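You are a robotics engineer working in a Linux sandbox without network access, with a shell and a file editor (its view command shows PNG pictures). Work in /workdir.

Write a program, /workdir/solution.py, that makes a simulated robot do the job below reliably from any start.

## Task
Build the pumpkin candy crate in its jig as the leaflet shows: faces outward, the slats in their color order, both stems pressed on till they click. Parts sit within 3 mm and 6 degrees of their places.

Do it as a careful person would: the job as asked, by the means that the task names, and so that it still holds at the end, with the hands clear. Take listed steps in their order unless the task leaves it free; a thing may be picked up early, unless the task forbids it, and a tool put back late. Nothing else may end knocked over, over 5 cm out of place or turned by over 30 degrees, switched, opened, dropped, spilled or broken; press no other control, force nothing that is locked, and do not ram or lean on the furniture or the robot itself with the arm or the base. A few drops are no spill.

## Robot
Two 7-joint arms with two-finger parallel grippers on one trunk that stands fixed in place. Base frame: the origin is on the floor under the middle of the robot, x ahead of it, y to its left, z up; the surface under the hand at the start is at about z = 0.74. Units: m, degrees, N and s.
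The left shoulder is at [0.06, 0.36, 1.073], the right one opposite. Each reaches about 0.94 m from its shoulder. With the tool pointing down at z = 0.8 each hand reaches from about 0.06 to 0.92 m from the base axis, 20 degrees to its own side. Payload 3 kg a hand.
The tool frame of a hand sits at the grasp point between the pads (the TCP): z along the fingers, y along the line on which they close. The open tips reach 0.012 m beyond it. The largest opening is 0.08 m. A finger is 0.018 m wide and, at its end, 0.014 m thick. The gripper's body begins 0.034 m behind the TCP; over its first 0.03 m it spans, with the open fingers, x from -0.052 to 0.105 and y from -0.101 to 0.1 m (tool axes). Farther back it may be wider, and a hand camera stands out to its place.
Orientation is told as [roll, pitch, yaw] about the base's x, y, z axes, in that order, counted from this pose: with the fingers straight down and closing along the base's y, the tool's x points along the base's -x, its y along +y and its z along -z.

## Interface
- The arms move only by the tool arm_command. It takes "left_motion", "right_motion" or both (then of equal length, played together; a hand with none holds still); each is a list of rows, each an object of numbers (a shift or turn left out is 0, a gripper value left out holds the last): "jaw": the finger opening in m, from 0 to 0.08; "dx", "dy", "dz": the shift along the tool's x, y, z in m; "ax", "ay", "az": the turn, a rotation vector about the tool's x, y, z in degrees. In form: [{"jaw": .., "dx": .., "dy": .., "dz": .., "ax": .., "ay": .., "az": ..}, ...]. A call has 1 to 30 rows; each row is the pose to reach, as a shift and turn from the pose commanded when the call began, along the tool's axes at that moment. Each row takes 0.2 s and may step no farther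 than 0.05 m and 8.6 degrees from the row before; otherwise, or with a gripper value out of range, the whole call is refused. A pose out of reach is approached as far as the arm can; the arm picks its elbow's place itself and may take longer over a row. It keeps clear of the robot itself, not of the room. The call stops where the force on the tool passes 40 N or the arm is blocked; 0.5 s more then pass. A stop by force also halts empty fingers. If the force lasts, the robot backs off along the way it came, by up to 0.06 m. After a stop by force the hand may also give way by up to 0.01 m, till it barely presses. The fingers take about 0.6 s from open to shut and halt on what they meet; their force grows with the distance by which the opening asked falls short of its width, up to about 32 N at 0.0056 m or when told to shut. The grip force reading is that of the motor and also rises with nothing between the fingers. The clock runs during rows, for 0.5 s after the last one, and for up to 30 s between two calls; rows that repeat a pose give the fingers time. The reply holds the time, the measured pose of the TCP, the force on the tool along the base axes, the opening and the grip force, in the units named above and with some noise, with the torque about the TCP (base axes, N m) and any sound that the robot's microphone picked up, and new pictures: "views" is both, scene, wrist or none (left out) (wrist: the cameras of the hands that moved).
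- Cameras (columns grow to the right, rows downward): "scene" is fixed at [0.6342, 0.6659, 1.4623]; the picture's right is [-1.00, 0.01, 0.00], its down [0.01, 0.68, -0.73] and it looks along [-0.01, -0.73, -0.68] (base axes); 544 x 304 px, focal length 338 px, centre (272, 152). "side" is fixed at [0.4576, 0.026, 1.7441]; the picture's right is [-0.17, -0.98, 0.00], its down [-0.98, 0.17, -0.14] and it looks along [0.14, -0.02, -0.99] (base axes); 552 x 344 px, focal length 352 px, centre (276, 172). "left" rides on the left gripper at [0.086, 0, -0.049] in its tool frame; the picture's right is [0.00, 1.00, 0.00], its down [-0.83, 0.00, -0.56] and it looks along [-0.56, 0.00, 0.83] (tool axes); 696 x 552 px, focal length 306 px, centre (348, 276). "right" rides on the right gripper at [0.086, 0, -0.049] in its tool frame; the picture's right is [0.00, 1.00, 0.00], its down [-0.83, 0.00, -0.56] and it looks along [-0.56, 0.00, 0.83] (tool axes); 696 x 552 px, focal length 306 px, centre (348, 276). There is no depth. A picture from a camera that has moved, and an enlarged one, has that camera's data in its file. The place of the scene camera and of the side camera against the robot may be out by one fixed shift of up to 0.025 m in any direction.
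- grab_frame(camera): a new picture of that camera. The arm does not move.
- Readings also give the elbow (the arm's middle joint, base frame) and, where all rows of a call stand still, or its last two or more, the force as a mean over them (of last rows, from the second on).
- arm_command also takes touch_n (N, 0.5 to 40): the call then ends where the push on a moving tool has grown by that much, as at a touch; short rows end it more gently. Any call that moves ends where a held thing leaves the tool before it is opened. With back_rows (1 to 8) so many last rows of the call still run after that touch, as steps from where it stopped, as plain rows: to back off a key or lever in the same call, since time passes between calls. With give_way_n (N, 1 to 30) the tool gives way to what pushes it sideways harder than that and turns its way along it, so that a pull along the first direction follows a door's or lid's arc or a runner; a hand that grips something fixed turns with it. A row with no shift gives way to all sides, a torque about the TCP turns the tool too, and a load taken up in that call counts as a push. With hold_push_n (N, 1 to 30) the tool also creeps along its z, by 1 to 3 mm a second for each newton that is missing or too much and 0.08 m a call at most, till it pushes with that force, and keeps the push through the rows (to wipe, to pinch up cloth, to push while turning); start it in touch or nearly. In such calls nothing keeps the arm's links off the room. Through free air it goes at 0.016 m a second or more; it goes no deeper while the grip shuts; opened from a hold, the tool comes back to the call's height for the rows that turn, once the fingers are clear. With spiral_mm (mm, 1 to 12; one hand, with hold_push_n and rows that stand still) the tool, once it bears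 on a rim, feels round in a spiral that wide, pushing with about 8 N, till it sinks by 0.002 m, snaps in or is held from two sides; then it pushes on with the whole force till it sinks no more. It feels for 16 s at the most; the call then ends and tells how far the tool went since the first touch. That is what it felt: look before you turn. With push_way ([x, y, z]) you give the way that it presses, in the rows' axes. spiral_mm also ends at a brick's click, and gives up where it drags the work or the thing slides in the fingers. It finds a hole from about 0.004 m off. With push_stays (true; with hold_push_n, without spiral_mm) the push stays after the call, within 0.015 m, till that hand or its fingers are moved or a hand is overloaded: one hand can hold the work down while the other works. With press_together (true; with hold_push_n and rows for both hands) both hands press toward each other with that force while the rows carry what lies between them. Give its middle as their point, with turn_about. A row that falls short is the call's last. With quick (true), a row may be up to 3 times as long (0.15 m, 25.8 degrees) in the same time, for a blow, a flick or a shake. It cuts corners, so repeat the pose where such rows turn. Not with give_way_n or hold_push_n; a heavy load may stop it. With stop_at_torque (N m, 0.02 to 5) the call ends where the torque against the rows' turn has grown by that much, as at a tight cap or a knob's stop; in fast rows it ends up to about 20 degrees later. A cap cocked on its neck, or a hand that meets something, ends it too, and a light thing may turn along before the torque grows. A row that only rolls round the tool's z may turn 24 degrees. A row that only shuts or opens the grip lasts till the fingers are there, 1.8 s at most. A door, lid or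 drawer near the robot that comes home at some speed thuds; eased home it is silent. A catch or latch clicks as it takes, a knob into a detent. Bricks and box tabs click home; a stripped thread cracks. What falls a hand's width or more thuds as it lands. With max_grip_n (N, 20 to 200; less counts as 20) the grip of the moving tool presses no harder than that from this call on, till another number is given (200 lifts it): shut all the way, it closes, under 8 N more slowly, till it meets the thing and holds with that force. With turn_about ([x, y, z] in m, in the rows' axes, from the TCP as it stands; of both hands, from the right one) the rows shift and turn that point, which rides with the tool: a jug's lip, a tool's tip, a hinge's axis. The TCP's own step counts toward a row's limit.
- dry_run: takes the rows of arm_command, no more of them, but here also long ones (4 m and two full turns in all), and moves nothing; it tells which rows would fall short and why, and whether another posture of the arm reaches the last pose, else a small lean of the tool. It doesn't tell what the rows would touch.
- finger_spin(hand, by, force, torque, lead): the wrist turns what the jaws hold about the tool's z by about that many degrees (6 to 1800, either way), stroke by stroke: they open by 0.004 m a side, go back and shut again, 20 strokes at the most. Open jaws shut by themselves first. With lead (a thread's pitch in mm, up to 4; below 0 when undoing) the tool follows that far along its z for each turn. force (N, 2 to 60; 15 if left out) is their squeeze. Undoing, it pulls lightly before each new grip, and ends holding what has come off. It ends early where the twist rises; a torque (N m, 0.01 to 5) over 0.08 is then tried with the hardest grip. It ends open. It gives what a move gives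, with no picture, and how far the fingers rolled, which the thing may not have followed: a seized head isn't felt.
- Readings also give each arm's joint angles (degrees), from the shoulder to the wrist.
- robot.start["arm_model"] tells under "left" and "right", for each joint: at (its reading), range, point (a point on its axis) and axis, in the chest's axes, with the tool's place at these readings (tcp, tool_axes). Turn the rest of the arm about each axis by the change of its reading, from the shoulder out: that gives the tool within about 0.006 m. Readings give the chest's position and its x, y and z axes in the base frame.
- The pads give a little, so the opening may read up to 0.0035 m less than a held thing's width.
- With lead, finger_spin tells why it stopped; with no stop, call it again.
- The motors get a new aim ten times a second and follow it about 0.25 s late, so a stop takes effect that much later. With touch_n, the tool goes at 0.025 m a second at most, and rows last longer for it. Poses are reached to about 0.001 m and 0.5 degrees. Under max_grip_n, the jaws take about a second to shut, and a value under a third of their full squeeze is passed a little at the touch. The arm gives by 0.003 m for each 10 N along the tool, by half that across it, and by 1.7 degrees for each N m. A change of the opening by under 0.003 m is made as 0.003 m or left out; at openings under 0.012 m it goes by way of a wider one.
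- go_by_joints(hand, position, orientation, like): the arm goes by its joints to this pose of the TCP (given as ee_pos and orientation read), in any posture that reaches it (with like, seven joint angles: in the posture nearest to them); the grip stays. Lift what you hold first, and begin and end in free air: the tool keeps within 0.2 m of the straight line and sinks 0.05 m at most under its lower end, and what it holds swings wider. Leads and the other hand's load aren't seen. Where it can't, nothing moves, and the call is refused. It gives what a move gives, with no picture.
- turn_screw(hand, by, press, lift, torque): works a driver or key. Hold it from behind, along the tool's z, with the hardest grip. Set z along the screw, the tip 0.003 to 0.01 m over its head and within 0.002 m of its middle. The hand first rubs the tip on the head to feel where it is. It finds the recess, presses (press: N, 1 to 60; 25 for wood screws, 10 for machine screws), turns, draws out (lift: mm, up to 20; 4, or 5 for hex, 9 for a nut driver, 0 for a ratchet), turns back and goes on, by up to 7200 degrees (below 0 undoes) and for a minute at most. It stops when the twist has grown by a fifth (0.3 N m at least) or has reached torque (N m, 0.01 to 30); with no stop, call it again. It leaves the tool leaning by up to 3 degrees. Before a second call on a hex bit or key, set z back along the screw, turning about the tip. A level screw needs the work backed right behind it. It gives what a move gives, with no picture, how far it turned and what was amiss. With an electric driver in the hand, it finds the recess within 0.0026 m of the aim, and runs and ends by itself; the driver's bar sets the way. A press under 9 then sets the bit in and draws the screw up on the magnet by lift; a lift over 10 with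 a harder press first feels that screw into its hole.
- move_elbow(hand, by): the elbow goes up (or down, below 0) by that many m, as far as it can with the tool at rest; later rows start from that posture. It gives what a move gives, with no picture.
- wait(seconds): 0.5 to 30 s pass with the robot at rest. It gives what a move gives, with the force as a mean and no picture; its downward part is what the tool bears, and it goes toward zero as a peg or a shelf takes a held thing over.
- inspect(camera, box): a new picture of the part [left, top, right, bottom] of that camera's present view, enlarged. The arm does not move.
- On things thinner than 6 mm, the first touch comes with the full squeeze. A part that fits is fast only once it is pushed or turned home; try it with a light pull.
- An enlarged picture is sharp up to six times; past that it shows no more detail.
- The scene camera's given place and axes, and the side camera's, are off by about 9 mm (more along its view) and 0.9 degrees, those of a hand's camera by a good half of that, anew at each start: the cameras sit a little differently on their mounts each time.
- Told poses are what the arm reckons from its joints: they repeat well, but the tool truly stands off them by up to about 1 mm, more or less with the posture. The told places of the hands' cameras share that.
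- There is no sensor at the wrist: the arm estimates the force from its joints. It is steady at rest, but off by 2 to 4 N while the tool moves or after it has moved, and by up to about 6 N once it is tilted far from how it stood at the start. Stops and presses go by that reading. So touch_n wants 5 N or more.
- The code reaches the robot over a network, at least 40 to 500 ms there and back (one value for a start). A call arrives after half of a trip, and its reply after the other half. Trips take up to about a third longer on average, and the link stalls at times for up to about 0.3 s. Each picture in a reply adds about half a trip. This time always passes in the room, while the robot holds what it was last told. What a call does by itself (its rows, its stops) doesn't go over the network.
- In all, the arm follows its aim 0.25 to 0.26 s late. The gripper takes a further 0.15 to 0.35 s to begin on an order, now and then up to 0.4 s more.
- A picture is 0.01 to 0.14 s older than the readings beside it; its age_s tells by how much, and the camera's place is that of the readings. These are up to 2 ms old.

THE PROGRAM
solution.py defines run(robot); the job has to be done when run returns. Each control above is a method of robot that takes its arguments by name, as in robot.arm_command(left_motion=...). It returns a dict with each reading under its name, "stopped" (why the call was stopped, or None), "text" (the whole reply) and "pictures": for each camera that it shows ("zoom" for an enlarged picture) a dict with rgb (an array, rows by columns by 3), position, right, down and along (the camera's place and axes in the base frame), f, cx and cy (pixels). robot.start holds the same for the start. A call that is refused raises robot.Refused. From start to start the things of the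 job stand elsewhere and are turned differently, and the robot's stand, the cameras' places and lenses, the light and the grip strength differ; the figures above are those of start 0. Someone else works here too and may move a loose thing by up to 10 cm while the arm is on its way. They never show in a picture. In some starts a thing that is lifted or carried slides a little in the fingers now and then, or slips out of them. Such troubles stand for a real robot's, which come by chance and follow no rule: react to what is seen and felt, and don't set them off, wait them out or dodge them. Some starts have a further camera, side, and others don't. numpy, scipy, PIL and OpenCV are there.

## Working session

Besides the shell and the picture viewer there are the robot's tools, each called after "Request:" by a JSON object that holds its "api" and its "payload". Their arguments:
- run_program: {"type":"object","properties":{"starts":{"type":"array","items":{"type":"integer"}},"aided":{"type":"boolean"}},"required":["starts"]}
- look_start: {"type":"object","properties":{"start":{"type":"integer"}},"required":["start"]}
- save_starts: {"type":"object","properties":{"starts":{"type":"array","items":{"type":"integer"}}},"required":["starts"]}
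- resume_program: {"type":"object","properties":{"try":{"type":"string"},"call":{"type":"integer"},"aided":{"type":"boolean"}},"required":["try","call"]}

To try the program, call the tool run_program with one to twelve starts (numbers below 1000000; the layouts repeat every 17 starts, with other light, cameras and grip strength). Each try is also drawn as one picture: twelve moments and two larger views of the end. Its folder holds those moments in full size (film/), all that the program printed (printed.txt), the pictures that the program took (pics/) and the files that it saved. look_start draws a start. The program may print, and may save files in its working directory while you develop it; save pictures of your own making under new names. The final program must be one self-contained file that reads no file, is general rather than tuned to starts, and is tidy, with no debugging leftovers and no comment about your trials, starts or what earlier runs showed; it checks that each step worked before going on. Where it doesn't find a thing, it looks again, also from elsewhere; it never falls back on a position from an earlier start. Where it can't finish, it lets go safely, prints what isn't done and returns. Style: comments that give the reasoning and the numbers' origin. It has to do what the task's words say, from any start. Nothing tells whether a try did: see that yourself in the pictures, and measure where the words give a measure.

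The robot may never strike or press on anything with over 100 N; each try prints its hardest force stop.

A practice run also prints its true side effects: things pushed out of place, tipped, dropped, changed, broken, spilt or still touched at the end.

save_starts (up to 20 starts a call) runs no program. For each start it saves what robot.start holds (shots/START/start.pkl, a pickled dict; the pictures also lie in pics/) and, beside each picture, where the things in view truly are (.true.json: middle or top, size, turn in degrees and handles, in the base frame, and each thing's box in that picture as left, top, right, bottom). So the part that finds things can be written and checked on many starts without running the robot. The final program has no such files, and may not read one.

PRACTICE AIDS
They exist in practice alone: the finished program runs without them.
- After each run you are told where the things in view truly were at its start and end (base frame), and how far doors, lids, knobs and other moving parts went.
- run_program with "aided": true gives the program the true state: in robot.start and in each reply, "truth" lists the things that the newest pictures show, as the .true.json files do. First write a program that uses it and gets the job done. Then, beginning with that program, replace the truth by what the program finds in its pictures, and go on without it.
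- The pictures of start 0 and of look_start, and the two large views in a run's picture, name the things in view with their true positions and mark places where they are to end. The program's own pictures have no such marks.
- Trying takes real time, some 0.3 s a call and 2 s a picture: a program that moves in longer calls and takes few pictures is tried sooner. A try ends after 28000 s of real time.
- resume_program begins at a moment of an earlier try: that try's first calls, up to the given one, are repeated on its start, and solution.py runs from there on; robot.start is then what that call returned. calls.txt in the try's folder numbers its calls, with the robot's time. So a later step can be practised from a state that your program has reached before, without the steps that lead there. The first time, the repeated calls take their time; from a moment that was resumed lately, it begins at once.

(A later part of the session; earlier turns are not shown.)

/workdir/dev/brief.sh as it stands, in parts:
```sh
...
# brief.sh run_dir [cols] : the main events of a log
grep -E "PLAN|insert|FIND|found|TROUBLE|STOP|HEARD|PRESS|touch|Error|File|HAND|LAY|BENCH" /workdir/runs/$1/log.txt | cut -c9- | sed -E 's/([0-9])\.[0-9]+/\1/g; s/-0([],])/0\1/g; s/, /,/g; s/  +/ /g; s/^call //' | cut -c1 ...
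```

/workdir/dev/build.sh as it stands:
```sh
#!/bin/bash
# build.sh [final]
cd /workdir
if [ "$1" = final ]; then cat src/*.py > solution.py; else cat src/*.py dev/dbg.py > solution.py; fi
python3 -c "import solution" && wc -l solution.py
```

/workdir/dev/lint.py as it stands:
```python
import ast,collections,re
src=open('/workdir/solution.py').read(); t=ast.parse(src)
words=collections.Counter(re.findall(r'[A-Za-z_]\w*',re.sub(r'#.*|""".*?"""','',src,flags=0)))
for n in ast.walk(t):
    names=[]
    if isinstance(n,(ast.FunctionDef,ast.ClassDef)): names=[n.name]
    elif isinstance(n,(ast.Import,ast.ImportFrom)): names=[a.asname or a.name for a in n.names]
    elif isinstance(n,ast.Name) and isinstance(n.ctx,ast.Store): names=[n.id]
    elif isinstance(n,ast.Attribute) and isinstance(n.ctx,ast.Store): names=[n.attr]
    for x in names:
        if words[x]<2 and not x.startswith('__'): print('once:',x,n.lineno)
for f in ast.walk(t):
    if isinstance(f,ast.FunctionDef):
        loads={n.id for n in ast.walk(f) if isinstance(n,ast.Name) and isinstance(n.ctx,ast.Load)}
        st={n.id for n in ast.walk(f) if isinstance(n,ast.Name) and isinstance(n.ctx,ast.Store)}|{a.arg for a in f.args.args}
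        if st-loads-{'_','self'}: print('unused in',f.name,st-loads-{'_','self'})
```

```bash
cd /workdir && (timeout 500 python3 dev/sim.py slat 0 6 > /tmp/s0.txt 2>&1 &) ; (timeout 250 python3 dev/sim.py divider 0 4; timeout 250 python3 dev/sim.py end 0 3) > /tmp/s1.txt 2>&1; cut -c1-170 /tmp/s0.txt /tmp/s1.txt
```

```text
ok   slat 0 y0=60 k=5 [-19, 207, 7, 62, -8, 76] 7s pickl26 hand6 ins
ok   slat 1 y0=-40 k=5 [-72, 197, -5, 92, 8, 101] 7s pickl26 hand6 ins
ok   divider 0 y0=60 k=9 [-133, -252, 1, -90, 0, -67] 5s pickr50 hand6 ins
ok   divider 1 y0=-40 k=9 [12, -136, 2, 90, 1, -76] 5s pickr70 hand6 ins
ok   divider 2 y0=60 k=8 [-133, -140, -2, -85, -8, -124] 7s pickr50 hand6 ins
ok   divider 3 y0=60 k=8 [-132, -158, 1, 90, 0, 34] 6s pickr70 hand6 ins
ok   end 0 y0=60 k=1 [14, -281, 8, -90, 0, 12] 3s pickr60 hand20 ins
ok   end 1 y0=-40 k=1 [57, -138, 10, -90, -1, 112] 4s pickr60 hand20 ins
ok   end 2 y0=60 k=0 [12, -131, 10, -91, 0, -123] 3s pickr60 hand20 ins
```

```bash
cd /workdir && pkill -f sim.py; cat /tmp/s0.txt | cut -c1-150; awk 'length>120' src/*.py; dev/build.sh final; python3 dev/lint.py; dev/build.sh
```

```text
ok   slat 0 y0=60 k=5 [-19, 207, 7, 62, -8, 76] 7s pickl26 hand6 ins
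ok   slat 1 y0=-40 k=5 [-72, 197, -5, 92, 8, 101] 7s pickl26 hand6 ins
ok   slat 2 y0=60 k=3 [-60, 167, 7, 63, -14, 63] 24s pickl26 hand6 ins
1802 solution.py
once: run 1795
1958 solution.py
```

Request:
{"api": "run_program", "payload": {"starts": [84,85,86,87,88,89,90,91,92,93,94,95]}}

```text
start 84: the program ran to its end; ended at 1335 s after 673 calls; force stops 0; side effects: none; picture: runs/034_start84/film.png
truly, at the start (base frame, m): pumpkin end middle [0.766, -0.13, 0.815], turned 90.0 degrees; crate divider middle [0.606, -0.13, 0.794], turned -90.0 degrees; pumpkin end middle [0.766, -0.215, 0.815], turned -90.0 degrees; crate divider middle [0.606, -0.215, 0.794], turned -90.0 degrees; black crate slat middle [0.66, 0.295, 0.765], turned -90.0 degrees; black crate slat middle [0.786, 0.295, 0.765], turned -90.0 degrees; green crate slat middle [0.576, 0.295, 0.765], turned -90.0 degrees; green crate slat middle [0.702, 0.295, 0.765], turned -90.0 degrees; purple crate slat middle [0.618, 0.295, 0.765], turned -90.0 degrees; purple crate slat middle [0.744, 0.295, 0.765], turned -90.0 degrees; dowel handle middle [0.595, 0.06, 0.765], turned -90.0 degrees; pumpkin stem middle [0.596, 0.182, 0.772], turned -90.0 degrees; pumpkin stem middle [0.832, -0.079, 0.76], turned -174.0 degrees; pumpkin lid middle [0.786, -0.365, 0.777], turned -90.0 degrees; plywood bat middle [0.858, -0.365, 0.776], turned -90.0 degrees; crate assembly board middle [0.701, 0.06, 0.753], turned -90.0 degrees
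truly, at the end (base frame, m): pumpkin end middle [0.751, 0.142, 0.817], turned 90.0 degrees; crate divider middle [0.751, 0.085, 0.796], turned -90.0 degrees; pumpkin end middle [0.751, -0.021, 0.817], turned -90.0 degrees; crate divider middle [0.751, 0.036, 0.796], turned -90.0 degrees; black crate slat middle [0.703, 0.06, 0.782], turned -90.0 degrees; black crate slat middle [0.799, 0.06, 0.782], turned -90.0 degrees; green crate slat middle [0.799, 0.06, 0.808], turned -90.0 degrees; green crate slat middle [0.703, 0.06, 0.808], turned -90.0 degrees; purple crate slat middle [0.703, 0.06, 0.834], turned -90.0 degrees; purple crate slat middle [0.799, 0.061, 0.834], turned -90.0 degrees; dowel handle middle [0.751, 0.061, 0.873], turned -90.0 degrees; pumpkin stem middle [0.751, 0.147, 0.89], turned -89.0 degrees; pumpkin stem middle [0.751, -0.026, 0.89], turned 167.0 degrees
placed 13 calls 673 cpu 273 drops 0 + 1 gave up 0 |

start 85: the program ran to its end; ended at 1349 s after 681 calls; force stops 0; side effects: none; picture: runs/034_start85/film.png
truly, at the start (base frame, m): pumpkin end middle [0.766, -0.18, 0.815], turned 90.0 degrees; crate divider middle [0.606, -0.18, 0.794], turned -90.0 degrees; pumpkin end middle [0.766, -0.265, 0.815], turned -90.0 degrees; crate divider middle [0.606, -0.265, 0.794], turned -90.0 degrees; black crate slat middle [0.66, 0.245, 0.765], turned -90.0 degrees; black crate slat middle [0.786, 0.245, 0.765], turned -90.0 degrees; green crate slat middle [0.576, 0.245, 0.765], turned -90.0 degrees; green crate slat middle [0.702, 0.245, 0.765], turned -90.0 degrees; purple crate slat middle [0.618, 0.245, 0.765], turned -90.0 degrees; purple crate slat middle [0.744, 0.245, 0.765], turned -90.0 degrees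; dowel handle middle [0.595, 0.01, 0.765], turned -90.0 degrees; pumpkin stem middle [0.596, 0.132, 0.772], turned -90.0 degrees; pumpkin stem middle [0.631, -0.102, 0.76], turned 105.0 degrees; pumpkin lid middle [0.786, -0.415, 0.777], turned -90.0 degrees; crate assembly board middle [0.701, 0.01, 0.753], turned -90.0 degrees; plywood bat middle [0.858, -0.415, 0.776], turned -90.0 degrees
truly, at the end (base frame, m): pumpkin end middle [0.751, 0.092, 0.817], turned 90.0 degrees; crate divider middle [0.751, 0.035, 0.796], turned -90.0 degrees; pumpkin end middle [0.752, -0.072, 0.817], turned -90.0 degrees; crate divider middle [0.751, -0.013, 0.796], turned -90.0 degrees; black crate slat middle [0.704, 0.011, 0.782], turned -90.0 degrees; black crate slat middle [0.8, 0.011, 0.782], turned -90.0 degrees; green crate slat middle [0.799, 0.011, 0.808], turned -90.0 degrees; green crate slat middle [0.704, 0.011, 0.808], turned -90.0 degrees; purple crate slat middle [0.703, 0.01, 0.834], turned -90.0 degrees; purple crate slat middle [0.799, 0.011, 0.834], turned -90.0 degrees; dowel handle middle [0.751, 0.011, 0.873], turned -89.0 degrees; pumpkin stem middle [0.751, 0.097, 0.89], turned -89.0 degrees; pumpkin stem middle [0.752, -0.076, 0.89], turned -165.0 degrees
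placed 13 calls 681 cpu 273 drops 0 + 2 gave up 0 |

start 86: the program ran to its end; ended at 1400 s after 703 calls; force stops 0; side effects: none; picture: runs/034_start86/film.png
truly, at the start (base frame, m): pumpkin end middle [0.766, -0.18, 0.815], turned 90.0 degrees; crate divider middle [0.606, -0.18, 0.794], turned -90.0 degrees; pumpkin end middle [0.766, -0.265, 0.815], turned -90.0 degrees; crate divider middle [0.606, -0.265, 0.794], turned -90.0 degrees; black crate slat middle [0.66, 0.245, 0.765], turned -90.0 degrees; black crate slat middle [0.786, 0.245, 0.765], turned -90.0 degrees; green crate slat middle [0.576, 0.245, 0.765], turned -90.0 degrees; green crate slat middle [0.702, 0.245, 0.765], turned -90.0 degrees; purple crate slat middle [0.618, 0.245, 0.765], turned -90.0 degrees; purple crate slat middle [0.744, 0.245, 0.765], turned -90.0 degrees; dowel handle middle [0.595, 0.01, 0.765], turned -90.0 degrees; pumpkin stem middle [0.596, 0.132, 0.772], turned -90.0 degrees; pumpkin stem middle [0.919, -0.128, 0.751], turned -172.0 degrees; folded orange t-shirt middle [0.706, 0.496, 0.771], turned -89.0 degrees; folded orange t-shirt middle [0.716, 0.5, 0.75], turned -91.0 degrees; crate assembly board middle [0.701, 0.01, 0.753], turned -90.0 degrees
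truly, at the end (base frame, m): pumpkin end middle [0.751, 0.093, 0.817], turned 90.0 degrees; crate divider middle [0.751, 0.035, 0.796], turned -90.0 degrees; pumpkin end middle [0.751, -0.071, 0.817], turned -90.0 degrees; crate divider middle [0.751, -0.013, 0.796], turned -90.0 degrees; black crate slat middle [0.703, 0.01, 0.782], turned -90.0 degrees; black crate slat middle [0.799, 0.01, 0.782], turned -90.0 degrees; green crate slat middle [0.703, 0.011, 0.808], turned -90.0 degrees; green crate slat middle [0.799, 0.011, 0.808], turned -90.0 degrees; purple crate slat middle [0.703, 0.01, 0.834], turned -90.0 degrees; purple crate slat middle [0.799, 0.011, 0.834], turned -90.0 degrees; dowel handle middle [0.752, 0.01, 0.873], turned -90.0 degrees; pumpkin stem middle [0.751, 0.097, 0.89], turned -90.0 degrees; pumpkin stem middle [0.751, -0.076, 0.89], turned -165.0 degrees
placed 13 calls 703 cpu 328 drops 0 + 0 gave up 0 |

start 87: the program ran to its end; ended at 1291 s after 595 calls; force stops 0; side effects: none; picture: runs/034_start87/film.png
truly, at the start (base frame, m): pumpkin end middle [0.766, -0.13, 0.815], turned 90.0 degrees; crate divider middle [0.606, -0.13, 0.794], turned -90.0 degrees; pumpkin end middle [0.766, -0.215, 0.815], turned -90.0 degrees; crate divider middle [0.606, -0.215, 0.794], turned -90.0 degrees; black crate slat middle [0.66, 0.295, 0.765], turned -90.0 degrees; black crate slat middle [0.786, 0.295, 0.765], turned -90.0 degrees; green crate slat middle [0.576, 0.295, 0.765], turned -90.0 degrees; green crate slat middle [0.702, 0.295, 0.765], turned -90.0 degrees; purple crate slat middle [0.618, 0.295, 0.765], turned -90.0 degrees; purple crate slat middle [0.744, 0.295, 0.765], turned -90.0 degrees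; dowel handle middle [0.595, 0.06, 0.765], turned -90.0 degrees; pumpkin stem middle [0.596, 0.182, 0.772], turned -90.0 degrees; pumpkin stem middle [0.643, -0.074, 0.76], turned 159.0 degrees; crate assembly board middle [0.701, 0.06, 0.753], turned -90.0 degrees; crate floor middle [0.751, 0.06, 0.759], turned -90.0 degrees; folded orange t-shirt middle [0.706, 0.546, 0.771], turned -89.0 degrees
truly, at the end (base frame, m): pumpkin end middle [0.751, 0.143, 0.817], turned 90.0 degrees; crate divider middle [0.751, 0.085, 0.796], turned -90.0 degrees; pumpkin end middle [0.751, -0.021, 0.817], turned -90.0 degrees; crate divider middle [0.751, 0.037, 0.796], turned -90.0 degrees; black crate slat middle [0.703, 0.06, 0.782], turned -90.0 degrees; black crate slat middle [0.799, 0.06, 0.782], turned -90.0 degrees; green crate slat middle [0.703, 0.06, 0.808], turned -90.0 degrees; green crate slat middle [0.799, 0.06, 0.808], turned -90.0 degrees; purple crate slat middle [0.703, 0.06, 0.834], turned -90.0 degrees; purple crate slat middle [0.799, 0.06, 0.834], turned -90.0 degrees; dowel handle middle [0.751, 0.061, 0.873], turned -90.0 degrees; pumpkin stem middle [0.751, 0.147, 0.89], turned -90.0 degrees; pumpkin stem middle [0.751, -0.026, 0.89], turned -105.0 degrees
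placed 13 calls 595 cpu 250 drops 0 + 0 gave up 0 |

start 88: the program ran to its end; ended at 1096 s after 593 calls; force stops 0; side effects: none; picture: runs/034_start88/film.png
truly, at the start (base frame, m): pumpkin end middle [0.766, -0.18, 0.815], turned 90.0 degrees; crate divider middle [0.606, -0.18, 0.794], turned -90.0 degrees; pumpkin end middle [0.766, -0.265, 0.815], turned -90.0 degrees; crate divider middle [0.606, -0.265, 0.794], turned -90.0 degrees; black crate slat middle [0.66, 0.245, 0.765], turned -90.0 degrees; black crate slat middle [0.786, 0.245, 0.765], turned -90.0 degrees; green crate slat middle [0.576, 0.245, 0.765], turned -90.0 degrees; green crate slat middle [0.702, 0.245, 0.765], turned -90.0 degrees; purple crate slat middle [0.618, 0.245, 0.765], turned -90.0 degrees; purple crate slat middle [0.744, 0.245, 0.765], turned -90.0 degrees; dowel handle middle [0.595, 0.01, 0.765], turned -90.0 degrees; pumpkin stem middle [0.66, -0.048, 0.76], turned 100.0 degrees; pumpkin stem middle [0.596, -0.112, 0.772], turned -90.0 degrees; pumpkin lid middle [0.786, -0.415, 0.777], turned -90.0 degrees; crate assembly board middle [0.701, 0.01, 0.753], turned -90.0 degrees; crate floor middle [0.751, 0.01, 0.759], turned -90.0 degrees
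truly, at the end (base frame, m): pumpkin end middle [0.751, 0.093, 0.817], turned 90.0 degrees; crate divider middle [0.751, 0.034, 0.796], turned -90.0 degrees; pumpkin end middle [0.751, -0.071, 0.817], turned -90.0 degrees; crate divider middle [0.751, -0.014, 0.796], turned -90.0 degrees; black crate slat middle [0.703, 0.011, 0.782], turned -90.0 degrees; black crate slat middle [0.799, 0.011, 0.782], turned -90.0 degrees; green crate slat middle [0.703, 0.01, 0.808], turned -90.0 degrees; green crate slat middle [0.799, 0.011, 0.808], turned -90.0 degrees; purple crate slat middle [0.703, 0.01, 0.834], turned -90.0 degrees; purple crate slat middle [0.799, 0.011, 0.834], turned -90.0 degrees; dowel handle middle [0.751, 0.011, 0.873], turned -90.0 degrees; pumpkin stem middle [0.751, 0.097, 0.89], turned -168.0 degrees; pumpkin stem middle [0.751, -0.076, 0.89], turned -89.0 degrees
placed 13 calls 593 cpu 246 drops 0 + 0 gave up 0 |

start 89: the program ran to its end; ended at 1666 s after 850 calls; force stops 0; side effects: none; picture: runs/034_start89/film.png
truly, at the start (base frame, m): pumpkin end middle [0.766, -0.13, 0.815], turned 90.0 degrees; crate divider middle [0.606, -0.13, 0.794], turned -90.0 degrees; pumpkin end middle [0.766, -0.215, 0.815], turned -90.0 degrees; crate divider middle [0.606, -0.215, 0.794], turned -90.0 degrees; black crate slat middle [0.66, 0.295, 0.765], turned -90.0 degrees; black crate slat middle [0.786, 0.295, 0.765], turned -90.0 degrees; green crate slat middle [0.576, 0.295, 0.765], turned -90.0 degrees; green crate slat middle [0.702, 0.295, 0.765], turned -90.0 degrees; purple crate slat middle [0.618, 0.295, 0.765], turned -90.0 degrees; purple crate slat middle [0.744, 0.295, 0.765], turned -90.0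 degrees; dowel handle middle [0.595, 0.06, 0.765], turned -90.0 degrees; pumpkin stem middle [0.563, 0.182, 0.76], turned 170.0 degrees; pumpkin stem middle [0.757, -0.081, 0.76], turned 3.0 degrees; crate assembly board middle [0.701, 0.06, 0.753], turned -90.0 degrees; folded orange t-shirt middle [0.706, 0.546, 0.771], turned -89.0 degrees; crate floor middle [0.751, 0.06, 0.759], turned -90.0 degrees
truly, at the end (base frame, m): pumpkin end middle [0.752, 0.142, 0.817], turned 90.0 degrees; crate divider middle [0.751, 0.084, 0.796], turned -90.0 degrees; pumpkin end middle [0.751, -0.022, 0.817], turned -90.0 degrees; crate divider middle [0.751, 0.036, 0.796], turned -90.0 degrees; black crate slat middle [0.703, 0.061, 0.782], turned -90.0 degrees; black crate slat middle [0.799, 0.06, 0.782], turned -90.0 degrees; green crate slat middle [0.799, 0.06, 0.808], turned -90.0 degrees; green crate slat middle [0.703, 0.061, 0.808], turned -90.0 degrees; purple crate slat middle [0.704, 0.061, 0.834], turned -90.0 degrees; purple crate slat middle [0.799, 0.06, 0.834], turned -90.0 degrees; dowel handle middle [0.751, 0.06, 0.873], turned -90.0 degrees; pumpkin stem middle [0.563, 0.182, 0.76], turned 172.0 degrees; pumpkin stem middle [0.687, 0.296, 0.76], turned 130.0 degrees
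placed 11 calls 850 cpu 404 drops 0 + 1 gave up 2 | 571 it has slid too far in the fingers |606 the left arm fell short |616 the left arm fell short |843 the stem could not be put in place

start 90: the program ran to its end; ended at 1571 s after 673 calls; force stops 0; side effects: cr divider2 on the floor; picture: runs/034_start90/film.png
truly, at the start (base frame, m): pumpkin end middle [0.766, -0.28, 0.815], turned 90.0 degrees; crate divider middle [0.606, -0.28, 0.794], turned -90.0 degrees; pumpkin end middle [0.766, -0.365, 0.815], turned -90.0 degrees; crate divider middle [0.606, -0.365, 0.794], turned -90.0 degrees; black crate slat middle [0.66, 0.145, 0.765], turned -90.0 degrees; black crate slat middle [0.786, 0.145, 0.765], turned -90.0 degrees; green crate slat middle [0.576, 0.145, 0.765], turned -90.0 degrees; green crate slat middle [0.702, 0.145, 0.765], turned -90.0 degrees; purple crate slat middle [0.618, 0.145, 0.765], turned -90.0 degrees; purple crate slat middle [0.744, 0.145, 0.765], turned -90.0 degrees; dowel handle middle [0.595, -0.09, 0.765], turned -90.0 degrees; pumpkin stem middle [0.596, 0.032, 0.772], turned -90.0 degrees; pumpkin stem middle [0.681, -0.225, 0.76], turned 19.0 degrees; folded orange t-shirt middle [0.706, 0.395, 0.771], turned -89.0 degrees; folded orange t-shirt middle [0.716, 0.399, 0.75], turned -91.0 degrees; crate assembly board middle [0.701, -0.09, 0.753], turned -90.0 degrees
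truly, at the end (base frame, m): pumpkin end middle [0.751, -0.008, 0.817], turned 90.0 degrees; crate divider middle [0.751, -0.066, 0.796], turned -90.0 degrees; pumpkin end middle [0.752, -0.172, 0.817], turned -90.0 degrees; crate divider middle [-0.324, -0.839, 0.043], turned -58.0 degrees; black crate slat middle [0.799, -0.09, 0.782], turned -90.0 degrees; black crate slat middle [0.704, -0.089, 0.782], turned -90.0 degrees; green crate slat middle [0.799, -0.09, 0.808], turned -90.0 degrees; green crate slat middle [0.704, -0.089, 0.808], turned -90.0 degrees; purple crate slat middle [0.799, -0.089, 0.834], turned -90.0 degrees; purple crate slat middle [0.704, -0.09, 0.834], turned -90.0 degrees; dowel handle middle [0.595, -0.09, 0.765], turned -90.0 degrees; pumpkin stem middle [0.596, 0.032, 0.772], turned -90.0 degrees; pumpkin stem middle [0.681, -0.225, 0.76], turned 20.0 degrees
placed 9 calls 673 cpu 487 drops 0 + 3 gave up 2 | nd can get at it |623 no hand can get at it |641 no hand can get at it |673 no hand can get at it |673 the divider could not be put in place

start 91: the program ran to its end; ended at 1138 s after 619 calls; force stops 0; side effects: cr stem2 is still touched; picture: runs/034_start91/film.png
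truly, at the start (base frame, m): pumpkin end middle [0.766, -0.13, 0.815], turned 90.0 degrees; crate divider middle [0.606, -0.13, 0.794], turned -90.0 degrees; pumpkin end middle [0.766, -0.215, 0.815], turned -90.0 degrees; crate divider middle [0.606, -0.215, 0.794], turned -90.0 degrees; black crate slat middle [0.66, 0.295, 0.765], turned -90.0 degrees; black crate slat middle [0.786, 0.295, 0.765], turned -90.0 degrees; green crate slat middle [0.576, 0.295, 0.765], turned -90.0 degrees; green crate slat middle [0.702, 0.295, 0.765], turned -90.0 degrees; purple crate slat middle [0.618, 0.295, 0.765], turned -90.0 degrees; purple crate slat middle [0.744, 0.295, 0.765], turned -90.0 degrees; dowel handle middle [0.595, 0.06, 0.765], turned -90.0 degrees; pumpkin stem middle [0.596, 0.182, 0.772], turned -90.0 degrees; pumpkin stem middle [0.733, -0.287, 0.751], turned -87.0 degrees; folded orange t-shirt middle [0.706, 0.545, 0.771], turned -89.0 degrees; folded orange t-shirt middle [0.716, 0.549, 0.75], turned -91.0 degrees; crate floor middle [0.751, 0.06, 0.759], turned -90.0 degrees
truly, at the end (base frame, m): pumpkin end middle [0.751, 0.142, 0.817], turned 90.0 degrees; crate divider middle [0.75, 0.084, 0.796], turned -90.0 degrees; pumpkin end middle [0.75, -0.021, 0.817], turned -90.0 degrees; crate divider middle [0.751, 0.036, 0.796], turned -90.0 degrees; black crate slat middle [0.703, 0.06, 0.782], turned -90.0 degrees; black crate slat middle [0.798, 0.061, 0.782], turned -90.0 degrees; green crate slat middle [0.799, 0.06, 0.808], turned -90.0 degrees; green crate slat middle [0.702, 0.06, 0.808], turned -90.0 degrees; purple crate slat middle [0.702, 0.06, 0.834], turned -90.0 degrees; purple crate slat middle [0.798, 0.06, 0.834], turned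 -90.0 degrees; dowel handle middle [0.751, 0.061, 0.873], turned -90.0 degrees; pumpkin stem middle [0.751, 0.147, 0.89], turned -89.0 degrees; pumpkin stem middle [0.611, -0.181, 0.882], turned 162.0 degrees; crate assembly board middle [0.701, 0.06, 0.753], turned -90.0 degrees; pumpkin lid middle [0.786, -0.365, 0.777], turned -90.0 degrees; crate floor middle [0.751, 0.06, 0.759], turned -90.0 degrees
placed 12 calls 619 cpu 278 drops 0 + 0 gave up 2 | fell short |616 the stem could not be put in place |617 the right arm fell short |618 the right arm fell short |619 the right arm fell short

start 92: the program ran to its end; ended at 2101 s after 1059 calls; force stops 0; side effects: none; picture: runs/034_start92/film.png
truly, at the start (base frame, m): pumpkin end middle [0.766, -0.28, 0.815], turned 90.0 degrees; crate divider middle [0.606, -0.28, 0.794], turned -90.0 degrees; pumpkin end middle [0.766, -0.365, 0.815], turned -90.0 degrees; crate divider middle [0.606, -0.365, 0.794], turned -90.0 degrees; black crate slat middle [0.66, 0.145, 0.765], turned -90.0 degrees; black crate slat middle [0.786, 0.145, 0.765], turned -90.0 degrees; green crate slat middle [0.576, 0.145, 0.765], turned -90.0 degrees; green crate slat middle [0.702, 0.145, 0.765], turned -90.0 degrees; purple crate slat middle [0.618, 0.145, 0.765], turned -90.0 degrees; purple crate slat middle [0.744, 0.145, 0.765], turned -90.0 degrees; dowel handle middle [0.595, -0.09, 0.765], turned -90.0 degrees; pumpkin stem middle [0.596, 0.032, 0.772], turned -90.0 degrees; pumpkin stem middle [0.52, -0.316, 0.751], turned 176.0 degrees; crate floor middle [0.751, -0.09, 0.759], turned -90.0 degrees; folded orange t-shirt middle [0.706, 0.396, 0.771], turned -89.0 degrees; crate assembly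 board middle [0.701, -0.09, 0.753], turned -90.0 degrees
truly, at the end (base frame, m): pumpkin end middle [0.752, -0.007, 0.817], turned 90.0 degrees; crate divider middle [0.751, -0.065, 0.796], turned -90.0 degrees; pumpkin end middle [0.751, -0.171, 0.817], turned -90.0 degrees; crate divider middle [0.751, -0.113, 0.796], turned 90.0 degrees; black crate slat middle [0.799, -0.089, 0.782], turned -91.0 degrees; black crate slat middle [0.704, -0.089, 0.782], turned -90.0 degrees; green crate slat middle [0.799, -0.09, 0.808], turned -90.0 degrees; green crate slat middle [0.704, -0.089, 0.808], turned -90.0 degrees; purple crate slat middle [0.8, -0.089, 0.834], turned -90.0 degrees; purple crate slat middle [0.704, -0.089, 0.834], turned -91.0 degrees; dowel handle middle [0.752, -0.09, 0.873], turned -90.0 degrees; pumpkin stem middle [0.752, -0.003, 0.89], turned -90.0 degrees; pumpkin stem middle [0.686, -0.318, 0.778], turned 101.0 degrees
placed 12 calls 1059 cpu 527 drops 0 + 3 gave up 2 | 752 the right arm fell short |1052 the stem could not be put in place

start 93: the program ran to its end; ended at 1360 s after 758 calls; force stops 0; side effects: none; picture: runs/034_start93/film.png
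truly, at the start (base frame, m): pumpkin end middle [0.766, -0.28, 0.815], turned 90.0 degrees; crate divider middle [0.606, -0.28, 0.794], turned -90.0 degrees; pumpkin end middle [0.766, -0.365, 0.815], turned -90.0 degrees; crate divider middle [0.606, -0.365, 0.794], turned -90.0 degrees; black crate slat middle [0.66, 0.145, 0.765], turned -90.0 degrees; black crate slat middle [0.786, 0.145, 0.765], turned -90.0 degrees; green crate slat middle [0.576, 0.145, 0.765], turned -90.0 degrees; green crate slat middle [0.702, 0.145, 0.765], turned -90.0 degrees; purple crate slat middle [0.618, 0.145, 0.765], turned -90.0 degrees; purple crate slat middle [0.744, 0.145, 0.765], turned -90.0 degrees; dowel handle middle [0.595, -0.09, 0.765], turned -90.0 degrees; pumpkin stem middle [0.596, 0.032, 0.772], turned -90.0 degrees; pumpkin stem middle [0.568, -0.166, 0.76], turned 113.0 degrees; crate assembly board middle [0.701, -0.09, 0.753], turned -90.0 degrees; pumpkin lid middle [0.786, -0.515, 0.777], turned -90.0 degrees; crate floor middle [0.751, -0.09, 0.759], turned -90.0 degrees
truly, at the end (base frame, m): pumpkin end middle [0.752, -0.007, 0.817], turned 90.0 degrees; crate divider middle [0.752, -0.065, 0.796], turned -90.0 degrees; pumpkin end middle [0.752, -0.171, 0.817], turned -90.0 degrees; crate divider middle [0.752, -0.113, 0.796], turned -90.0 degrees; black crate slat middle [0.799, -0.089, 0.782], turned -90.0 degrees; black crate slat middle [0.704, -0.088, 0.782], turned -90.0 degrees; green crate slat middle [0.799, -0.089, 0.808], turned -90.0 degrees; green crate slat middle [0.704, -0.089, 0.808], turned -90.0 degrees; purple crate slat middle [0.8, -0.089, 0.834], turned -90.0 degrees; purple crate slat middle [0.704, -0.089, 0.834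], turned -90.0 degrees; dowel handle middle [0.752, -0.089, 0.873], turned -90.0 degrees; pumpkin stem middle [0.752, -0.002, 0.89], turned -75.0 degrees; pumpkin stem middle [0.752, -0.176, 0.89], turned 134.0 degrees
placed 13 calls 758 cpu 314 drops 0 + 0 gave up 0 | 519 it will not go in

start 94: the program ran to its end; ended at 1127 s after 596 calls; force stops 0; side effects: none; picture: runs/034_start94/film.png
truly, at the start (base frame, m): pumpkin end middle [0.766, -0.13, 0.815], turned 90.0 degrees; crate divider middle [0.606, -0.13, 0.794], turned -90.0 degrees; pumpkin end middle [0.766, -0.215, 0.815], turned -90.0 degrees; crate divider middle [0.606, -0.215, 0.794], turned -90.0 degrees; black crate slat middle [0.66, 0.295, 0.765], turned -90.0 degrees; black crate slat middle [0.786, 0.295, 0.765], turned -90.0 degrees; green crate slat middle [0.576, 0.295, 0.765], turned -90.0 degrees; green crate slat middle [0.702, 0.295, 0.765], turned -90.0 degrees; purple crate slat middle [0.618, 0.295, 0.765], turned -90.0 degrees; purple crate slat middle [0.744, 0.295, 0.765], turned -90.0 degrees; dowel handle middle [0.595, 0.06, 0.765], turned -90.0 degrees; pumpkin stem middle [0.596, 0.182, 0.772], turned -90.0 degrees; pumpkin stem middle [0.645, -0.055, 0.76], turned 164.0 degrees; crate assembly board middle [0.701, 0.06, 0.753], turned -90.0 degrees; crate floor middle [0.751, 0.06, 0.759], turned -90.0 degrees; pumpkin lid middle [0.786, -0.365, 0.777], turned -90.0 degrees
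truly, at the end (base frame, m): pumpkin end middle [0.751, 0.143, 0.817], turned 90.0 degrees; crate divider middle [0.751, 0.085, 0.796], turned -90.0 degrees; pumpkin end middle [0.751, -0.021, 0.817], turned -90.0 degrees; crate divider middle [0.751, 0.037, 0.796], turned -90.0 degrees; black crate slat middle [0.703, 0.062, 0.782], turned -90.0 degrees; black crate slat middle [0.799, 0.062, 0.782], turned -90.0 degrees; green crate slat middle [0.703, 0.062, 0.808], turned -90.0 degrees; green crate slat middle [0.799, 0.062, 0.808], turned -90.0 degrees; purple crate slat middle [0.703, 0.062, 0.834], turned -90.0 degrees; purple crate slat middle [0.799, 0.062, 0.834], turned -90.0 degrees; dowel handle middle [0.751, 0.062, 0.873], turned -90.0 degrees; pumpkin stem middle [0.751, 0.148, 0.89], turned -75.0 degrees; pumpkin stem middle [0.751, -0.025, 0.89], turned -106.0 degrees
placed 13 calls 596 cpu 238 drops 0 + 0 gave up 0 |

start 95: the program ran to its end; ended at 1754 s after 806 calls; force stops 0; side effects: cr stem2 on the floor; picture: runs/034_start95/film.png
truly, at the start (base frame, m): pumpkin end middle [0.766, -0.23, 0.815], turned 90.0 degrees; crate divider middle [0.606, -0.23, 0.794], turned -90.0 degrees; pumpkin end middle [0.766, -0.315, 0.815], turned -90.0 degrees; crate divider middle [0.606, -0.315, 0.794], turned -90.0 degrees; black crate slat middle [0.66, 0.195, 0.765], turned -90.0 degrees; black crate slat middle [0.786, 0.195, 0.765], turned -90.0 degrees; green crate slat middle [0.576, 0.195, 0.765], turned -90.0 degrees; green crate slat middle [0.702, 0.195, 0.765], turned -90.0 degrees; purple crate slat middle [0.618, 0.195, 0.765], turned -90.0 degrees; purple crate slat middle [0.744, 0.195, 0.765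], turned -90.0 degrees; dowel handle middle [0.595, -0.04, 0.765], turned -90.0 degrees; pumpkin stem middle [0.596, 0.082, 0.772], turned -90.0 degrees; pumpkin stem middle [0.638, -0.181, 0.76], turned -18.0 degrees; folded orange t-shirt middle [0.706, 0.446, 0.771], turned -89.0 degrees; folded orange t-shirt middle [0.716, 0.45, 0.75], turned -91.0 degrees; crate assembly board middle [0.701, -0.04, 0.753], turned -90.0 degrees
truly, at the end (base frame, m): pumpkin end middle [0.751, 0.043, 0.817], turned 90.0 degrees; crate divider middle [0.751, -0.015, 0.796], turned -90.0 degrees; pumpkin end middle [0.751, -0.121, 0.817], turned -90.0 degrees; crate divider middle [0.751, -0.063, 0.796], turned -90.0 degrees; black crate slat middle [0.799, -0.039, 0.782], turned -90.0 degrees; black crate slat middle [0.703, -0.039, 0.782], turned -90.0 degrees; green crate slat middle [0.799, -0.039, 0.808], turned -90.0 degrees; green crate slat middle [0.703, -0.039, 0.808], turned -90.0 degrees; purple crate slat middle [0.8, -0.04, 0.834], turned -90.0 degrees; purple crate slat middle [0.703, -0.04, 0.834], turned -90.0 degrees; dowel handle middle [0.751, -0.039, 0.873], turned -90.0 degrees; pumpkin stem middle [0.596, 0.082, 0.772], turned -90.0 degrees; pumpkin stem middle [0.523, 0.812, 0.011], turned -21.0 degrees
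placed 11 calls 806 cpu 424 drops 0 + 3 gave up 2 | to be seen |678 it is nowhere to be seen |739 it is nowhere to be seen |806 it is nowhere to be seen |806 the stem could not be put in place
```

```bash
cd /workdir && for s in 89 91; do echo == $s; grep -E "PLAN|insert|FIND|found|TROUBLE|STOP|HEARD|PRESS|touch|Error|File|HAND|LAY|dry| J " runs/034_start$s/log.txt | cut -c9- | sed -E 's/([0-9])\.[0-9]+/\1/g; s/-0([],])/0\1/g; s/, /,/g; s/  +/ /g; s/^call //' | awk '/PLAN dowel/{p=1} p' | cut -c1-190 | awk '{k=substr($0,1,5)} k==" dry " && l==k {n++; next} {if(n)print "  ...",n; n=0; print; l=k}' | head -42; done
```

```text
== 89
484 PLAN dowel left cost 3 drop 0 w 12 grip [0,0,1,0,0,180] from [-156,0,-3,0,0,-90] to [0,0,105,0,0,-90] slack 184 54
491 insert dowel left cost 1 drop 0 w 12 grip [0,0,1,0,0,180] from [-155,0,21,0,0,-90] to [0,0,105,0,0,-89] slack 189 54
511 PLAN stem right cost 10 drop 0 w 32 grip [-9,1,8,-125,-44,126] from [6,-139,0,0,-15,90] to [-65,-232,18,0,-15,-173] slack 64 95
531 LAY [-65,-232,78,0,-14,-173]
531 FIND stem
 found [-54,-231,11,180,76,-1] axis [-0 0 0]
 J 547 right [8,-18,0,126,10,65,-55] elbow [0,0,1] at [0,0,1] [0,-11,59]
550 PLAN stem left cost 21 drop 3 w 26 grip [-9,0,8,0,-58,0] from [-64,-231,18,0,45,178] to [-8,-81,123,0,-57,-30] slack 60 140
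564 insert stem left cost 15 drop 3 w 26 grip [-9,0,8,0,-58,0] from [-63,-231,43,0,45,178] to [-8,-81,123,0,-57,-30] slack 65 140
571 TROUBLE it has slid too far in the fingers
582 LAY [-65,234,65,0,42,-180]
582 FIND stem
 found [-55,234,-6,-180,76,0] axis [-0 -0. 0]
 J 598 left [-11,-18,4,126,12,68,-71] elbow [0,0,1] at [0,0,1] [0,-10,-59]
601 PLAN stem left cost 22 drop 3 w 26 grip [-9,0,8,0,-58,0] from [-65,234,0,0,45,-179] to [-8,-81,123,0,-57,-30] slack 245 140
606 TROUBLE the left arm fell short
612 PLAN stem left cost 23 drop 1 w 25 grip [-6,0,17,0,-58,0] from [-73,234,-4,0,45,-179] to [-5,-86,130,0,-57,0] slack 249 133
616 TROUBLE the left arm fell short
623 PLAN stem left cost 1 drop 0 w 26 grip [-9,0,8,180,77,0] from [-65,234,1,0,0,0] to [-65,235,1,0,0,0] slack 169 169
640 LAY [-64,234,61,0,0,0]
640 FIND stem
 found [-54,235,-6,180,76,0] axis [-0 -0 0]
657 PLAN stem left cost 1 drop 0 w 26 grip [-9,0,8,180,77,0] from [-64,235,0,0,0,0] to [-65,235,1,0,0,0] slack 169 169
674 LAY [-65,234,61,0,0,0]
674 FIND stem
 found [-55,235,-6,180,77,0] axis [-0 0 0]
691 PLAN stem left cost 1 drop 0 w 26 grip [-9,0,8,180,77,0] from [-65,235,0,0,0,0] to [-65,235,1,0,0,0] slack 169 169
 touch left [-1 0 4]
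708 LAY [-65,235,61,0,0,0]
708 FIND stem
 found [-55,236,-6,180,76,0] axis [-0 -0 0]
 J 723 left [1,-18,-6,127,8,67,-68] elbow [0,0,1] at [0,0,1] [0,-10,-60]
726 PLAN stem left cost 1 drop 0 w 26 grip [-9,0,8,180,77,0] from [-65,235,0,0,0,0] to [-65,235,1,0,0,0] slack 169 169
743 LAY [-65,235,60,0,0,0]
743 FIND stem
 found [-55,235,-7,-180,76,0] axis [-0 -0 0]
 J 758 left [1,-18,-6,126,8,68,-69] elbow [0,0,1] at [0,0,1] [0,-10,-60]
761 PLAN stem left cost 1 drop 0 w 26 grip [-9,0,8,180,77,0] from [-65,235,0,0,0,0] to [-65,235,1,0,0,0] slack 170 169
778 LAY [-65,234,61,0,0,0]
778 FIND stem
 found [-54,235,-6,180,76,0] axis [-0 -0. 0]
 J 793 left [1,-18,-6,126,8,68,-68] elbow [0,0,1] at [0,0,1] [0,-10,-60]
== 91
476 PLAN dowel left cost 3 drop 0 w 12 grip [0,0,1,0,0,180] from [-156,0,-3,0,0,-90] to [0,0,105,0,0,-90] slack 185 55
483 insert dowel left cost 1 drop 0 w 12 grip [0,0,1,0,0,180] from [-155,0,21,0,0,-90] to [0,0,105,0,0,-90] slack 190 55
502 PLAN stem left cost 1 drop 1 w 23 grip [0,0,21,0,0,-30] from [-155,121,15,0,0,-2] to [0,86,134,0,0,0] slack 235 82
515 insert stem left cost 1 drop 1 w 23 grip [0,0,21,0,0,-30] from [-154,122,40,0,0,0] to [0,86,134,0,0,0] slack 239 82
542 PRESS
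 HEARD snap
 touch left [ 0 -0 1]
551 PLAN stem right cost 23 drop 0 w 39 grip [-4,0,8,-103,-6,91] from [-17,-346,-13,0,0,90] to None slack 120 120
567 LAY [-64,-231,73,0,0,-36]
567 FIND stem
 found [-60,-223,11,180,76,59] axis [-0 -0 0]
 J 582 right [9,-18,0,126,9,65,-55] elbow [0,0,1] at [0,0,1] [0,-10,59]
583 PLAN stem right cost 24 drop 1 w 25 grip [-6,0,17,0,66,180] from [-70,-238,13,0,-37,59] to [-5,-83,130,0,65,150] slack 216 118
596 insert stem right cost 10 drop 1 w 25 grip [-6,0,17,0,66,180] from [-70,-237,38,0,-37,59] to [-5,-83,130,0,65,150] slack 224 118
598 TROUBLE the right arm fell short
599 TROUBLE the right arm fell short
600 TROUBLE the right arm fell short
601 TROUBLE the right arm fell short
602 TROUBLE the right arm fell short
603 TROUBLE the right arm fell short
604 TROUBLE the right arm fell short
605 TROUBLE the right arm fell short
606 TROUBLE the right arm fell short
607 TROUBLE the right arm fell short
608 TROUBLE the right arm fell short
609 TROUBLE the right arm fell short
610 TROUBLE the right arm fell short
611 TROUBLE the right arm fell short
612 TROUBLE the right arm fell short
613 TROUBLE the right arm fell short
614 TROUBLE the right arm fell short
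615 TROUBLE the right arm fell short
616 TROUBLE the right arm fell short
616 TROUBLE the stem could not be put in place
617 TROUBLE the right arm fell short
618 TROUBLE the right arm fell short
619 TROUBLE the right arm fell short
```

```bash
cd /workdir && cat > dev/from.sh <<'E'
#!/bin/bash
# from.sh run_dir pattern [lines]
grep -E "PLAN|insert|FIND|found|TROUBLE|STOP|HEARD|PRESS|touch|Error|File|HAND|LAY|dry" /workdir/runs/$1/log.txt | cut -c9- | sed -E 's/([0-9])\.[0-9]+/\1/g; s/-0([],])/0\1/g; s/, /,/g; s/  +/ /g; s/^call //; s/ axis.*//' | awk "/$2/{p=1} p" | cut -c1-170 | awk '{k=substr($0,1,5)} k==" dry " && l==k {n++; next} {if(n)print "  ...",n; n=0; print; l=k}' | head -${3:-30}
E
chmod +x dev/from.sh; echo == 92; dev/from.sh 034_start92 "PLAN stem" 22; echo == 95; dev/from.sh 034_start95 "PLAN stem" 16; echo == 90; dev/from.sh 034_start90 "PLAN divider" 16; sed -n '597,600p' runs/034_start91/calls.txt | cut -c1-900
```

```text
== 92
669 PLAN stem left cost 2 drop 1 w 23 grip [0,0,21,0,-10,0] from [-154,121,15,0,-9,0] to [0,86,134,0,-10,0] slack 198 56
682 insert stem left cost 1 drop 1 w 23 grip [0,0,21,0,-10,0] from [-155,121,38,0,-9,0] to [0,86,134,0,-10,0] slack 202 56
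703 PRESS
 touch right [ 1. -2 1]
 HEARD snap
 touch right [ 0 -1 1]
714 PLAN stem right cost 11 drop 0 w 26 grip [-9,0,8,180,77,0] from [-232,-227,-7,0,0,72] to [-65,-232,19,0,0,0] slack 332 175
731 LAY [-65,-232,79,0,0,0]
731 FIND stem
 found [-54,-231,11,180,76,0]
748 PLAN stem right cost 23 drop 3 w 25 grip [-6,0,17,0,-58,0] from [-72,-231,13,0,45,-179] to [0,-92,132,0,-57,90] slack 259 115
752 TROUBLE the right arm fell short
760 PLAN stem right cost 1 drop 0 w 26 grip [-9,0,8,180,77,0] from [-64,-231,18,0,0,0] to [-65,-232,19,0,0,0] slack 175 175
777 LAY [-65,-231,79,0,0,0]
777 FIND stem
 found [-54,-232,11,-180,76,0]
795 PLAN stem right cost 1 drop 0 w 26 grip [-9,0,8,180,77,0] from [-64,-232,18,0,0,0] to [-65,-232,19,0,0,0] slack 174 175
812 LAY [-64,-231,78,0,0,0]
812 FIND stem
 found [-53,-232,11,180,76,0]
830 PLAN stem right cost 1 drop 0 w 26 grip [-9,0,8,180,77,0] from [-63,-232,18,0,0,0] to [-65,-232,19,0,0,0] slack 174 175
847 LAY [-64,-231,79,0,0,0]
== 95
446 PLAN stem right cost 15 drop 0 w 31 grip [-9,1,8,115,57,-68] from [-114,-139,0,0,0,-75] to [-65,-233,18,0,0,30] slack 193 168
468 LAY [-65,-233,79,0,0,30]
468 FIND stem
 found [-54,-228,11,180,76,18]
484 PLAN stem right cost 25 drop 3 w 25 grip [-6,0,17,0,-58,0] from [-71,-233,13,0,45,-161] to [0,-92,132,0,-58,90] slack 254 110
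489 TROUBLE the right arm fell short
497 PLAN stem right cost 1 drop 0 w 26 grip [-9,0,8,180,77,0] from [-64,-231,18,0,0,18] to [-65,-232,19,0,0,0] slack 168 169
513 LAY [-65,-232,79,0,0,0]
513 FIND stem
 found [-55,-232,11,-180,76,-1]
528 PLAN stem right cost 26 drop 1 w 25 grip [-6,0,17,0,-66,0] from [-73,-231,13,0,37,178] to [0,-92,130,0,-66,89] slack 253 108
 STOP stopped in row 5 (right hand): the held thing left the tool; the commanded pose is now the measured one
538 TROUBLE the right arm was stopped in row 5 (right hand): the held thing left the tool; the commanded pose is now the measured one
546 PLAN stem right cost 1 drop 0 w 26 grip [-9,0,8,180,77,0] from [-65,-231,19,0,0,-1] to [-65,-232,19,0,0,0] slack 169 169
 HEARD thud,thud
548 TROUBLE it is not where it was
== 90
408 PLAN divider right cost 8 drop 10 w 6 grip [0,0,73,0,0,0] from [-145,-190,71,0,0,0] to [0,24,83,0,0,0] slack 254 56
417 insert divider right cost 8 drop 10 w 6 grip [0,0,73,0,0,0] from [-145,-189,95,0,0,0] to [0,24,83,0,0,0] slack 257 56
444 PLAN divider right cost 8 drop 10 w 6 grip [0,0,73,0,0,0] from [-145,-275,71,0,0,0] to [0,-24,83,0,0,0] slack 260 74
 STOP stopped in row 6 (right hand): the held thing left the tool; the commanded pose is now the measured one
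451 TROUBLE it slipped from the fingers
454 FIND divider
 found [-145,-274,-1,0,0,0]
471 PLAN divider right cost 8 drop 10 w 6 grip [0,0,73,0,0,0] from [-145,-274,71,0,0,0] to [0,-24,83,0,0,0] slack 259 73
480 insert divider right cost 8 drop 10 w 6 grip [0,0,73,0,0,0] from [-145,-274,96,0,0,0] to [0,-24,83,0,0,0] slack 262 73
504 TROUBLE it will not line up
512 insert divider right cost 9 drop 10 w 6 grip [0,0,72,0,0,0] from [-128,-271,221,0,0,45] to [0,-23,82,0,0,0] slack 228 74
 STOP stopped in row 6 (right hand): the held thing left the tool; the commanded pose is now the measured one
 HEARD thud
 HEARD thud
514 TROUBLE it slipped from the fingers
517 FIND divider
597 1108.1 s arm_command
598 1109.7 s arm_command
599 1112.7 s arm_command
600 1113.7 s arm_command
```

```bash
cd /workdir && awk '/call 480 insert/{p=1} /call 514/{p=0} p' runs/034_start90/log.txt | cut -c9-170 | sed -E 's/  +/ /g'; echo; awk '/call 4[0-9][0-9] insert/{b=""} {b=b"\n"$0} /call 519/{print b; exit}' runs/034_start93/log.txt | grep -v " v[0-9]" | cut -c9-150 | sed -E 's/  +/ /g' | head -32
```

```text
call 480 insert divider right cost 8.4 drop 10 w 6 grip [0.0, 0.0, 73.0, 0.0, -0.0, 0.0] from [-145.1, -274.1, 96.6, -0.0, -0.6, 0.3] to [0.0, -24.0, 83.0, 0.0, -
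 v089 sup 0.58 divider [-0.7, -25.9, 108.8, 0.1, 0.3, -0.2] bias [-0.2 -1.8 0.2] [-0.8 -1.2 -0.3]
 off seat [ -0.7 -1.9 108.8 0.1 0.3 -0.2] in hand [ 0.7 -0.3 -0.2 -0. 0.5 -0. ] w 5.3 F [ 0.08 -2. -0.08]
 v090 sup 0.55 divider [-0.5, -23.8, 96.0, 0.1, 0.1, -0.1] bias [-0.3 -1.7 0.4] [-0.8 -1. -0.3]
 off seat [-0.5 0.2 96. 0.1 0.1 -0.1] in hand [ 0.8 -0.3 -0.1 -0.1 0.3 -0.1] w 5.3 F [ 1.4 -0.83 -0.36]
 v091 sup 0.55 divider [0.8, -24.2, 96.0, -0.3, -0.2, 0.2] bias [-0.3 -1.6 0.5] [-0.8 -1.1 -0.3]
 off seat [ 0.8 -0.2 96. -0.3 -0.2 0.2] in hand [ 0.8 -0.3 -0.1 -0.1 0.3 -0.1] w 5.3 F [ 1.27 -0.96 -1.14]
 v092 sup 0.56 divider [0.7, -24.2, 95.9, -0.3, -0.1, 0.2] bias [-0.2 -1.6 0.5] [-0.8 -1.1 -0.3]
 off seat [ 0.7 -0.2 95.9 -0.3 -0.1 0.2] in hand [ 0.7 -0.3 -0.1 -0.1 0.4 -0.1] w 5.3 F [ 1.31 -1.04 -1.23]
 v093 sup 0.56 divider [-0.8, -24.0, 95.5, 0.2, 0.2, -0.1] bias [-0.3 -1.6 0.4] [-0.7 -1.3 -0.5]
 off seat [-0.8 0. 95.5 0.2 0.2 -0.1] in hand [ 0.7 -0.3 -0. -0. 0.3 -0.1] w 5.3 F [ 0.83 -1.17 -0.47]
 v094 sup 0.56 divider [-0.8, -23.9, 96.5, 0.2, 0.2, -0.1] bias [-0.3 -1.7 0.5] [-0.5 -0.9 -0.2]
 off seat [-0.8 0.1 96.5 0.2 0.2 -0.1] in hand [ 0.8 -0.3 -0.1 -0. 0.3 -0.1] w 5.3 F [ 1.02 -0.6 -0.07]
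 v095 sup 0.56 divider [1.1, -23.5, 96.4, -0.0, -0.3, -0.1] bias [-0.3 -1.7 0.5] [-0.8 -1.1 -0.2]
 off seat [ 1.1 0.5 96.4 -0. -0.3 -0.1] in hand [ 0.8 -0.3 -0.1 0. 0.3 -0.1] w 5.3 F [ 0.91 -0.38 0.47]
call 504 TROUBLE it will not line up
with the divider: it will not line up.
 regroup [751.6, -89.6, 768.8, 0.0, -0.1, 0.1]
call 512 insert divider right cost 9.8 drop 10 w 6 grip [0.8, 0.3, 72.9, 0.0, -0.3, -0.1] from [-128.6, -271.6, 221.0, 0.2, 0.3, 45.0] to [0.8, -23.7, 82.9, 0.0, 
 STOP stopped in row 6 (right hand): the held thing left the tool; the commanded pose is now the measured one
 HEARD thud
 HEARD thud


call 456 insert dowel right cost 1.5 drop 0 w 12 grip [0.0, 0.0, 1.0, 0.0, -0.0, -0.0] from [-155.8, -0.2, 22.0, -0.3, -0.3, 90.0] to [-0.0, 0
 off seat [-0.5 0.4 29.1 -0.3 -0. 0.2] in hand [-0.6 -0.2 -0.9 0.1 0.4 0.1] w 10.7 F [-1.52 1.94 1.25]
 off seat [-0.5 0.2 16.3 -0.3 -0. -0.3] in hand [-0.6 -0.2 -0.8 0.1 0.4 0.1] w 10.7 F [-0.07 0.98 3.15]
 off seat [ 0.3 -0.3 16.9 0.1 0.1 0.3] in hand [-0.6 -0.2 -0.8 0.2 0.4 0.1] w 10.7 F [-0.36 0.98 2.43]
 off seat [-0. -0.2 1.9 0.6 -0.2 0.2] in hand [-0.7 -0. -1.5 0.2 -0.1 0.1] w 10.7 F [-1.15 0.27 6.59]
 off seat [-0.1 -0.3 20.4 -0.3 -0. 0.1] in hand [-0.6 -0.2 -0.8 0.2 0.8 0.2] w 10.7 F [-0.4 2.32 0.1 ]
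 off seat [ 0.3 0.1 16.4 0.4 -0.4 0.1] in hand [-0.6 -0.2 -0.7 0.3 0.8 0.2] w 10.7 F [-1.42 1.86 1.69]
 off seat [ 0. 0.3 2. 0.7 -0.6 0.2] in hand [-0.7 -0. -1.5 0.3 0.4 0.1] w 10.7 F [-1.89 1.44 5.51]
 off seat [-0. 0.1 20.6 -0.2 -0.4 0.2] in hand [-0.6 -0.2 -0.7 0.3 1.4 0.2] w 10.7 F [-1.28 1.31 0.17]
 off seat [ 1. 0.4 16.4 -0.3 -0. -0.3] in hand [-0.6 -0.2 -0.7 0.4 1.3 0.1] w 10.7 F [-1.03 1.67 1.49]
 off seat [ 0.1 1. 2. 0.7 -0.2 0.2] in hand [-0.7 -0. -1.5 0.4 0.2 -0.2] w 10.7 F [-2.58 0.95 7.95]
 off seat [ 0.7 0.4 20.7 -0.2 -0.1 -0.1] in hand [-0.6 -0.1 -0.6 0.4 1.2 -0. ] w 10.7 F [ 0.98 2.76 -1.07]
 off seat [-0.6 -1. 16.3 0.4 -0. -0.2] in hand [-0.6 -0.2 -0.5 0.5 1.2 0. ] w 10.7 F [-0.28 1.53 0.73]
 off seat [-0.3 -0.6 1.8 0.6 -0.2 -0.1] in hand [-0.7 -0. -1.3 0.5 0.8 -0. ] w 10.7 F [-1.09 1.66 5.31]
 off seat [-0.6 -0.9 20.6 -0.2 -0. -0.1] in hand [-0.6 -0.1 -0.5 0.5 1.8 0.1] w 10.7 F [-0.43 1.57 -0.39]
 off seat [ 1. -0.4 16.3 -0.2 -0.1 0.3] in hand [-0.6 -0.2 -0.5 0.5 1.8 0.1] w 10.7 F [-2.26 1.15 0.87]
 off seat [ 0.1 -0.6 1.8 0.6 -0.2 0.1] in hand [-0.7 -0. -1.2 0.6 0.9 0.1] w 10.7 F [-2.81 1.81 5.01]
 off seat [ 0.5 -0.8 20.4 -0.4 -0.1 0. ] in hand [-0.6 -0.1 -0.4 0.6 1.9 0.2] w 10.7 F [-1.41 1.23 -0.26]
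 off seat [-0.8 1.1 17.1 0.1 -0. 0. ] in hand [-0.6 -0.2 -0.4 0.6 1.9 0.2] w 10.7 F [-0.29 1.58 0.87]
 off seat [-0.4 1.3 1.8 0.6 -0.2 0.3] in hand [-0.7 -0. -1.2 0.7 1.3 0. ] w 10.7 F [-1.19 1.47 4.97]
 off seat [-0.6 1.1 20.6 -0.2 -0.1 0.2] in hand [-0.6 -0.1 -0.4 0.7 2.2 0.1] w 10.7 F [-1.04 2.28 -0.59]
call 519 TROUBLE it will not go in
```

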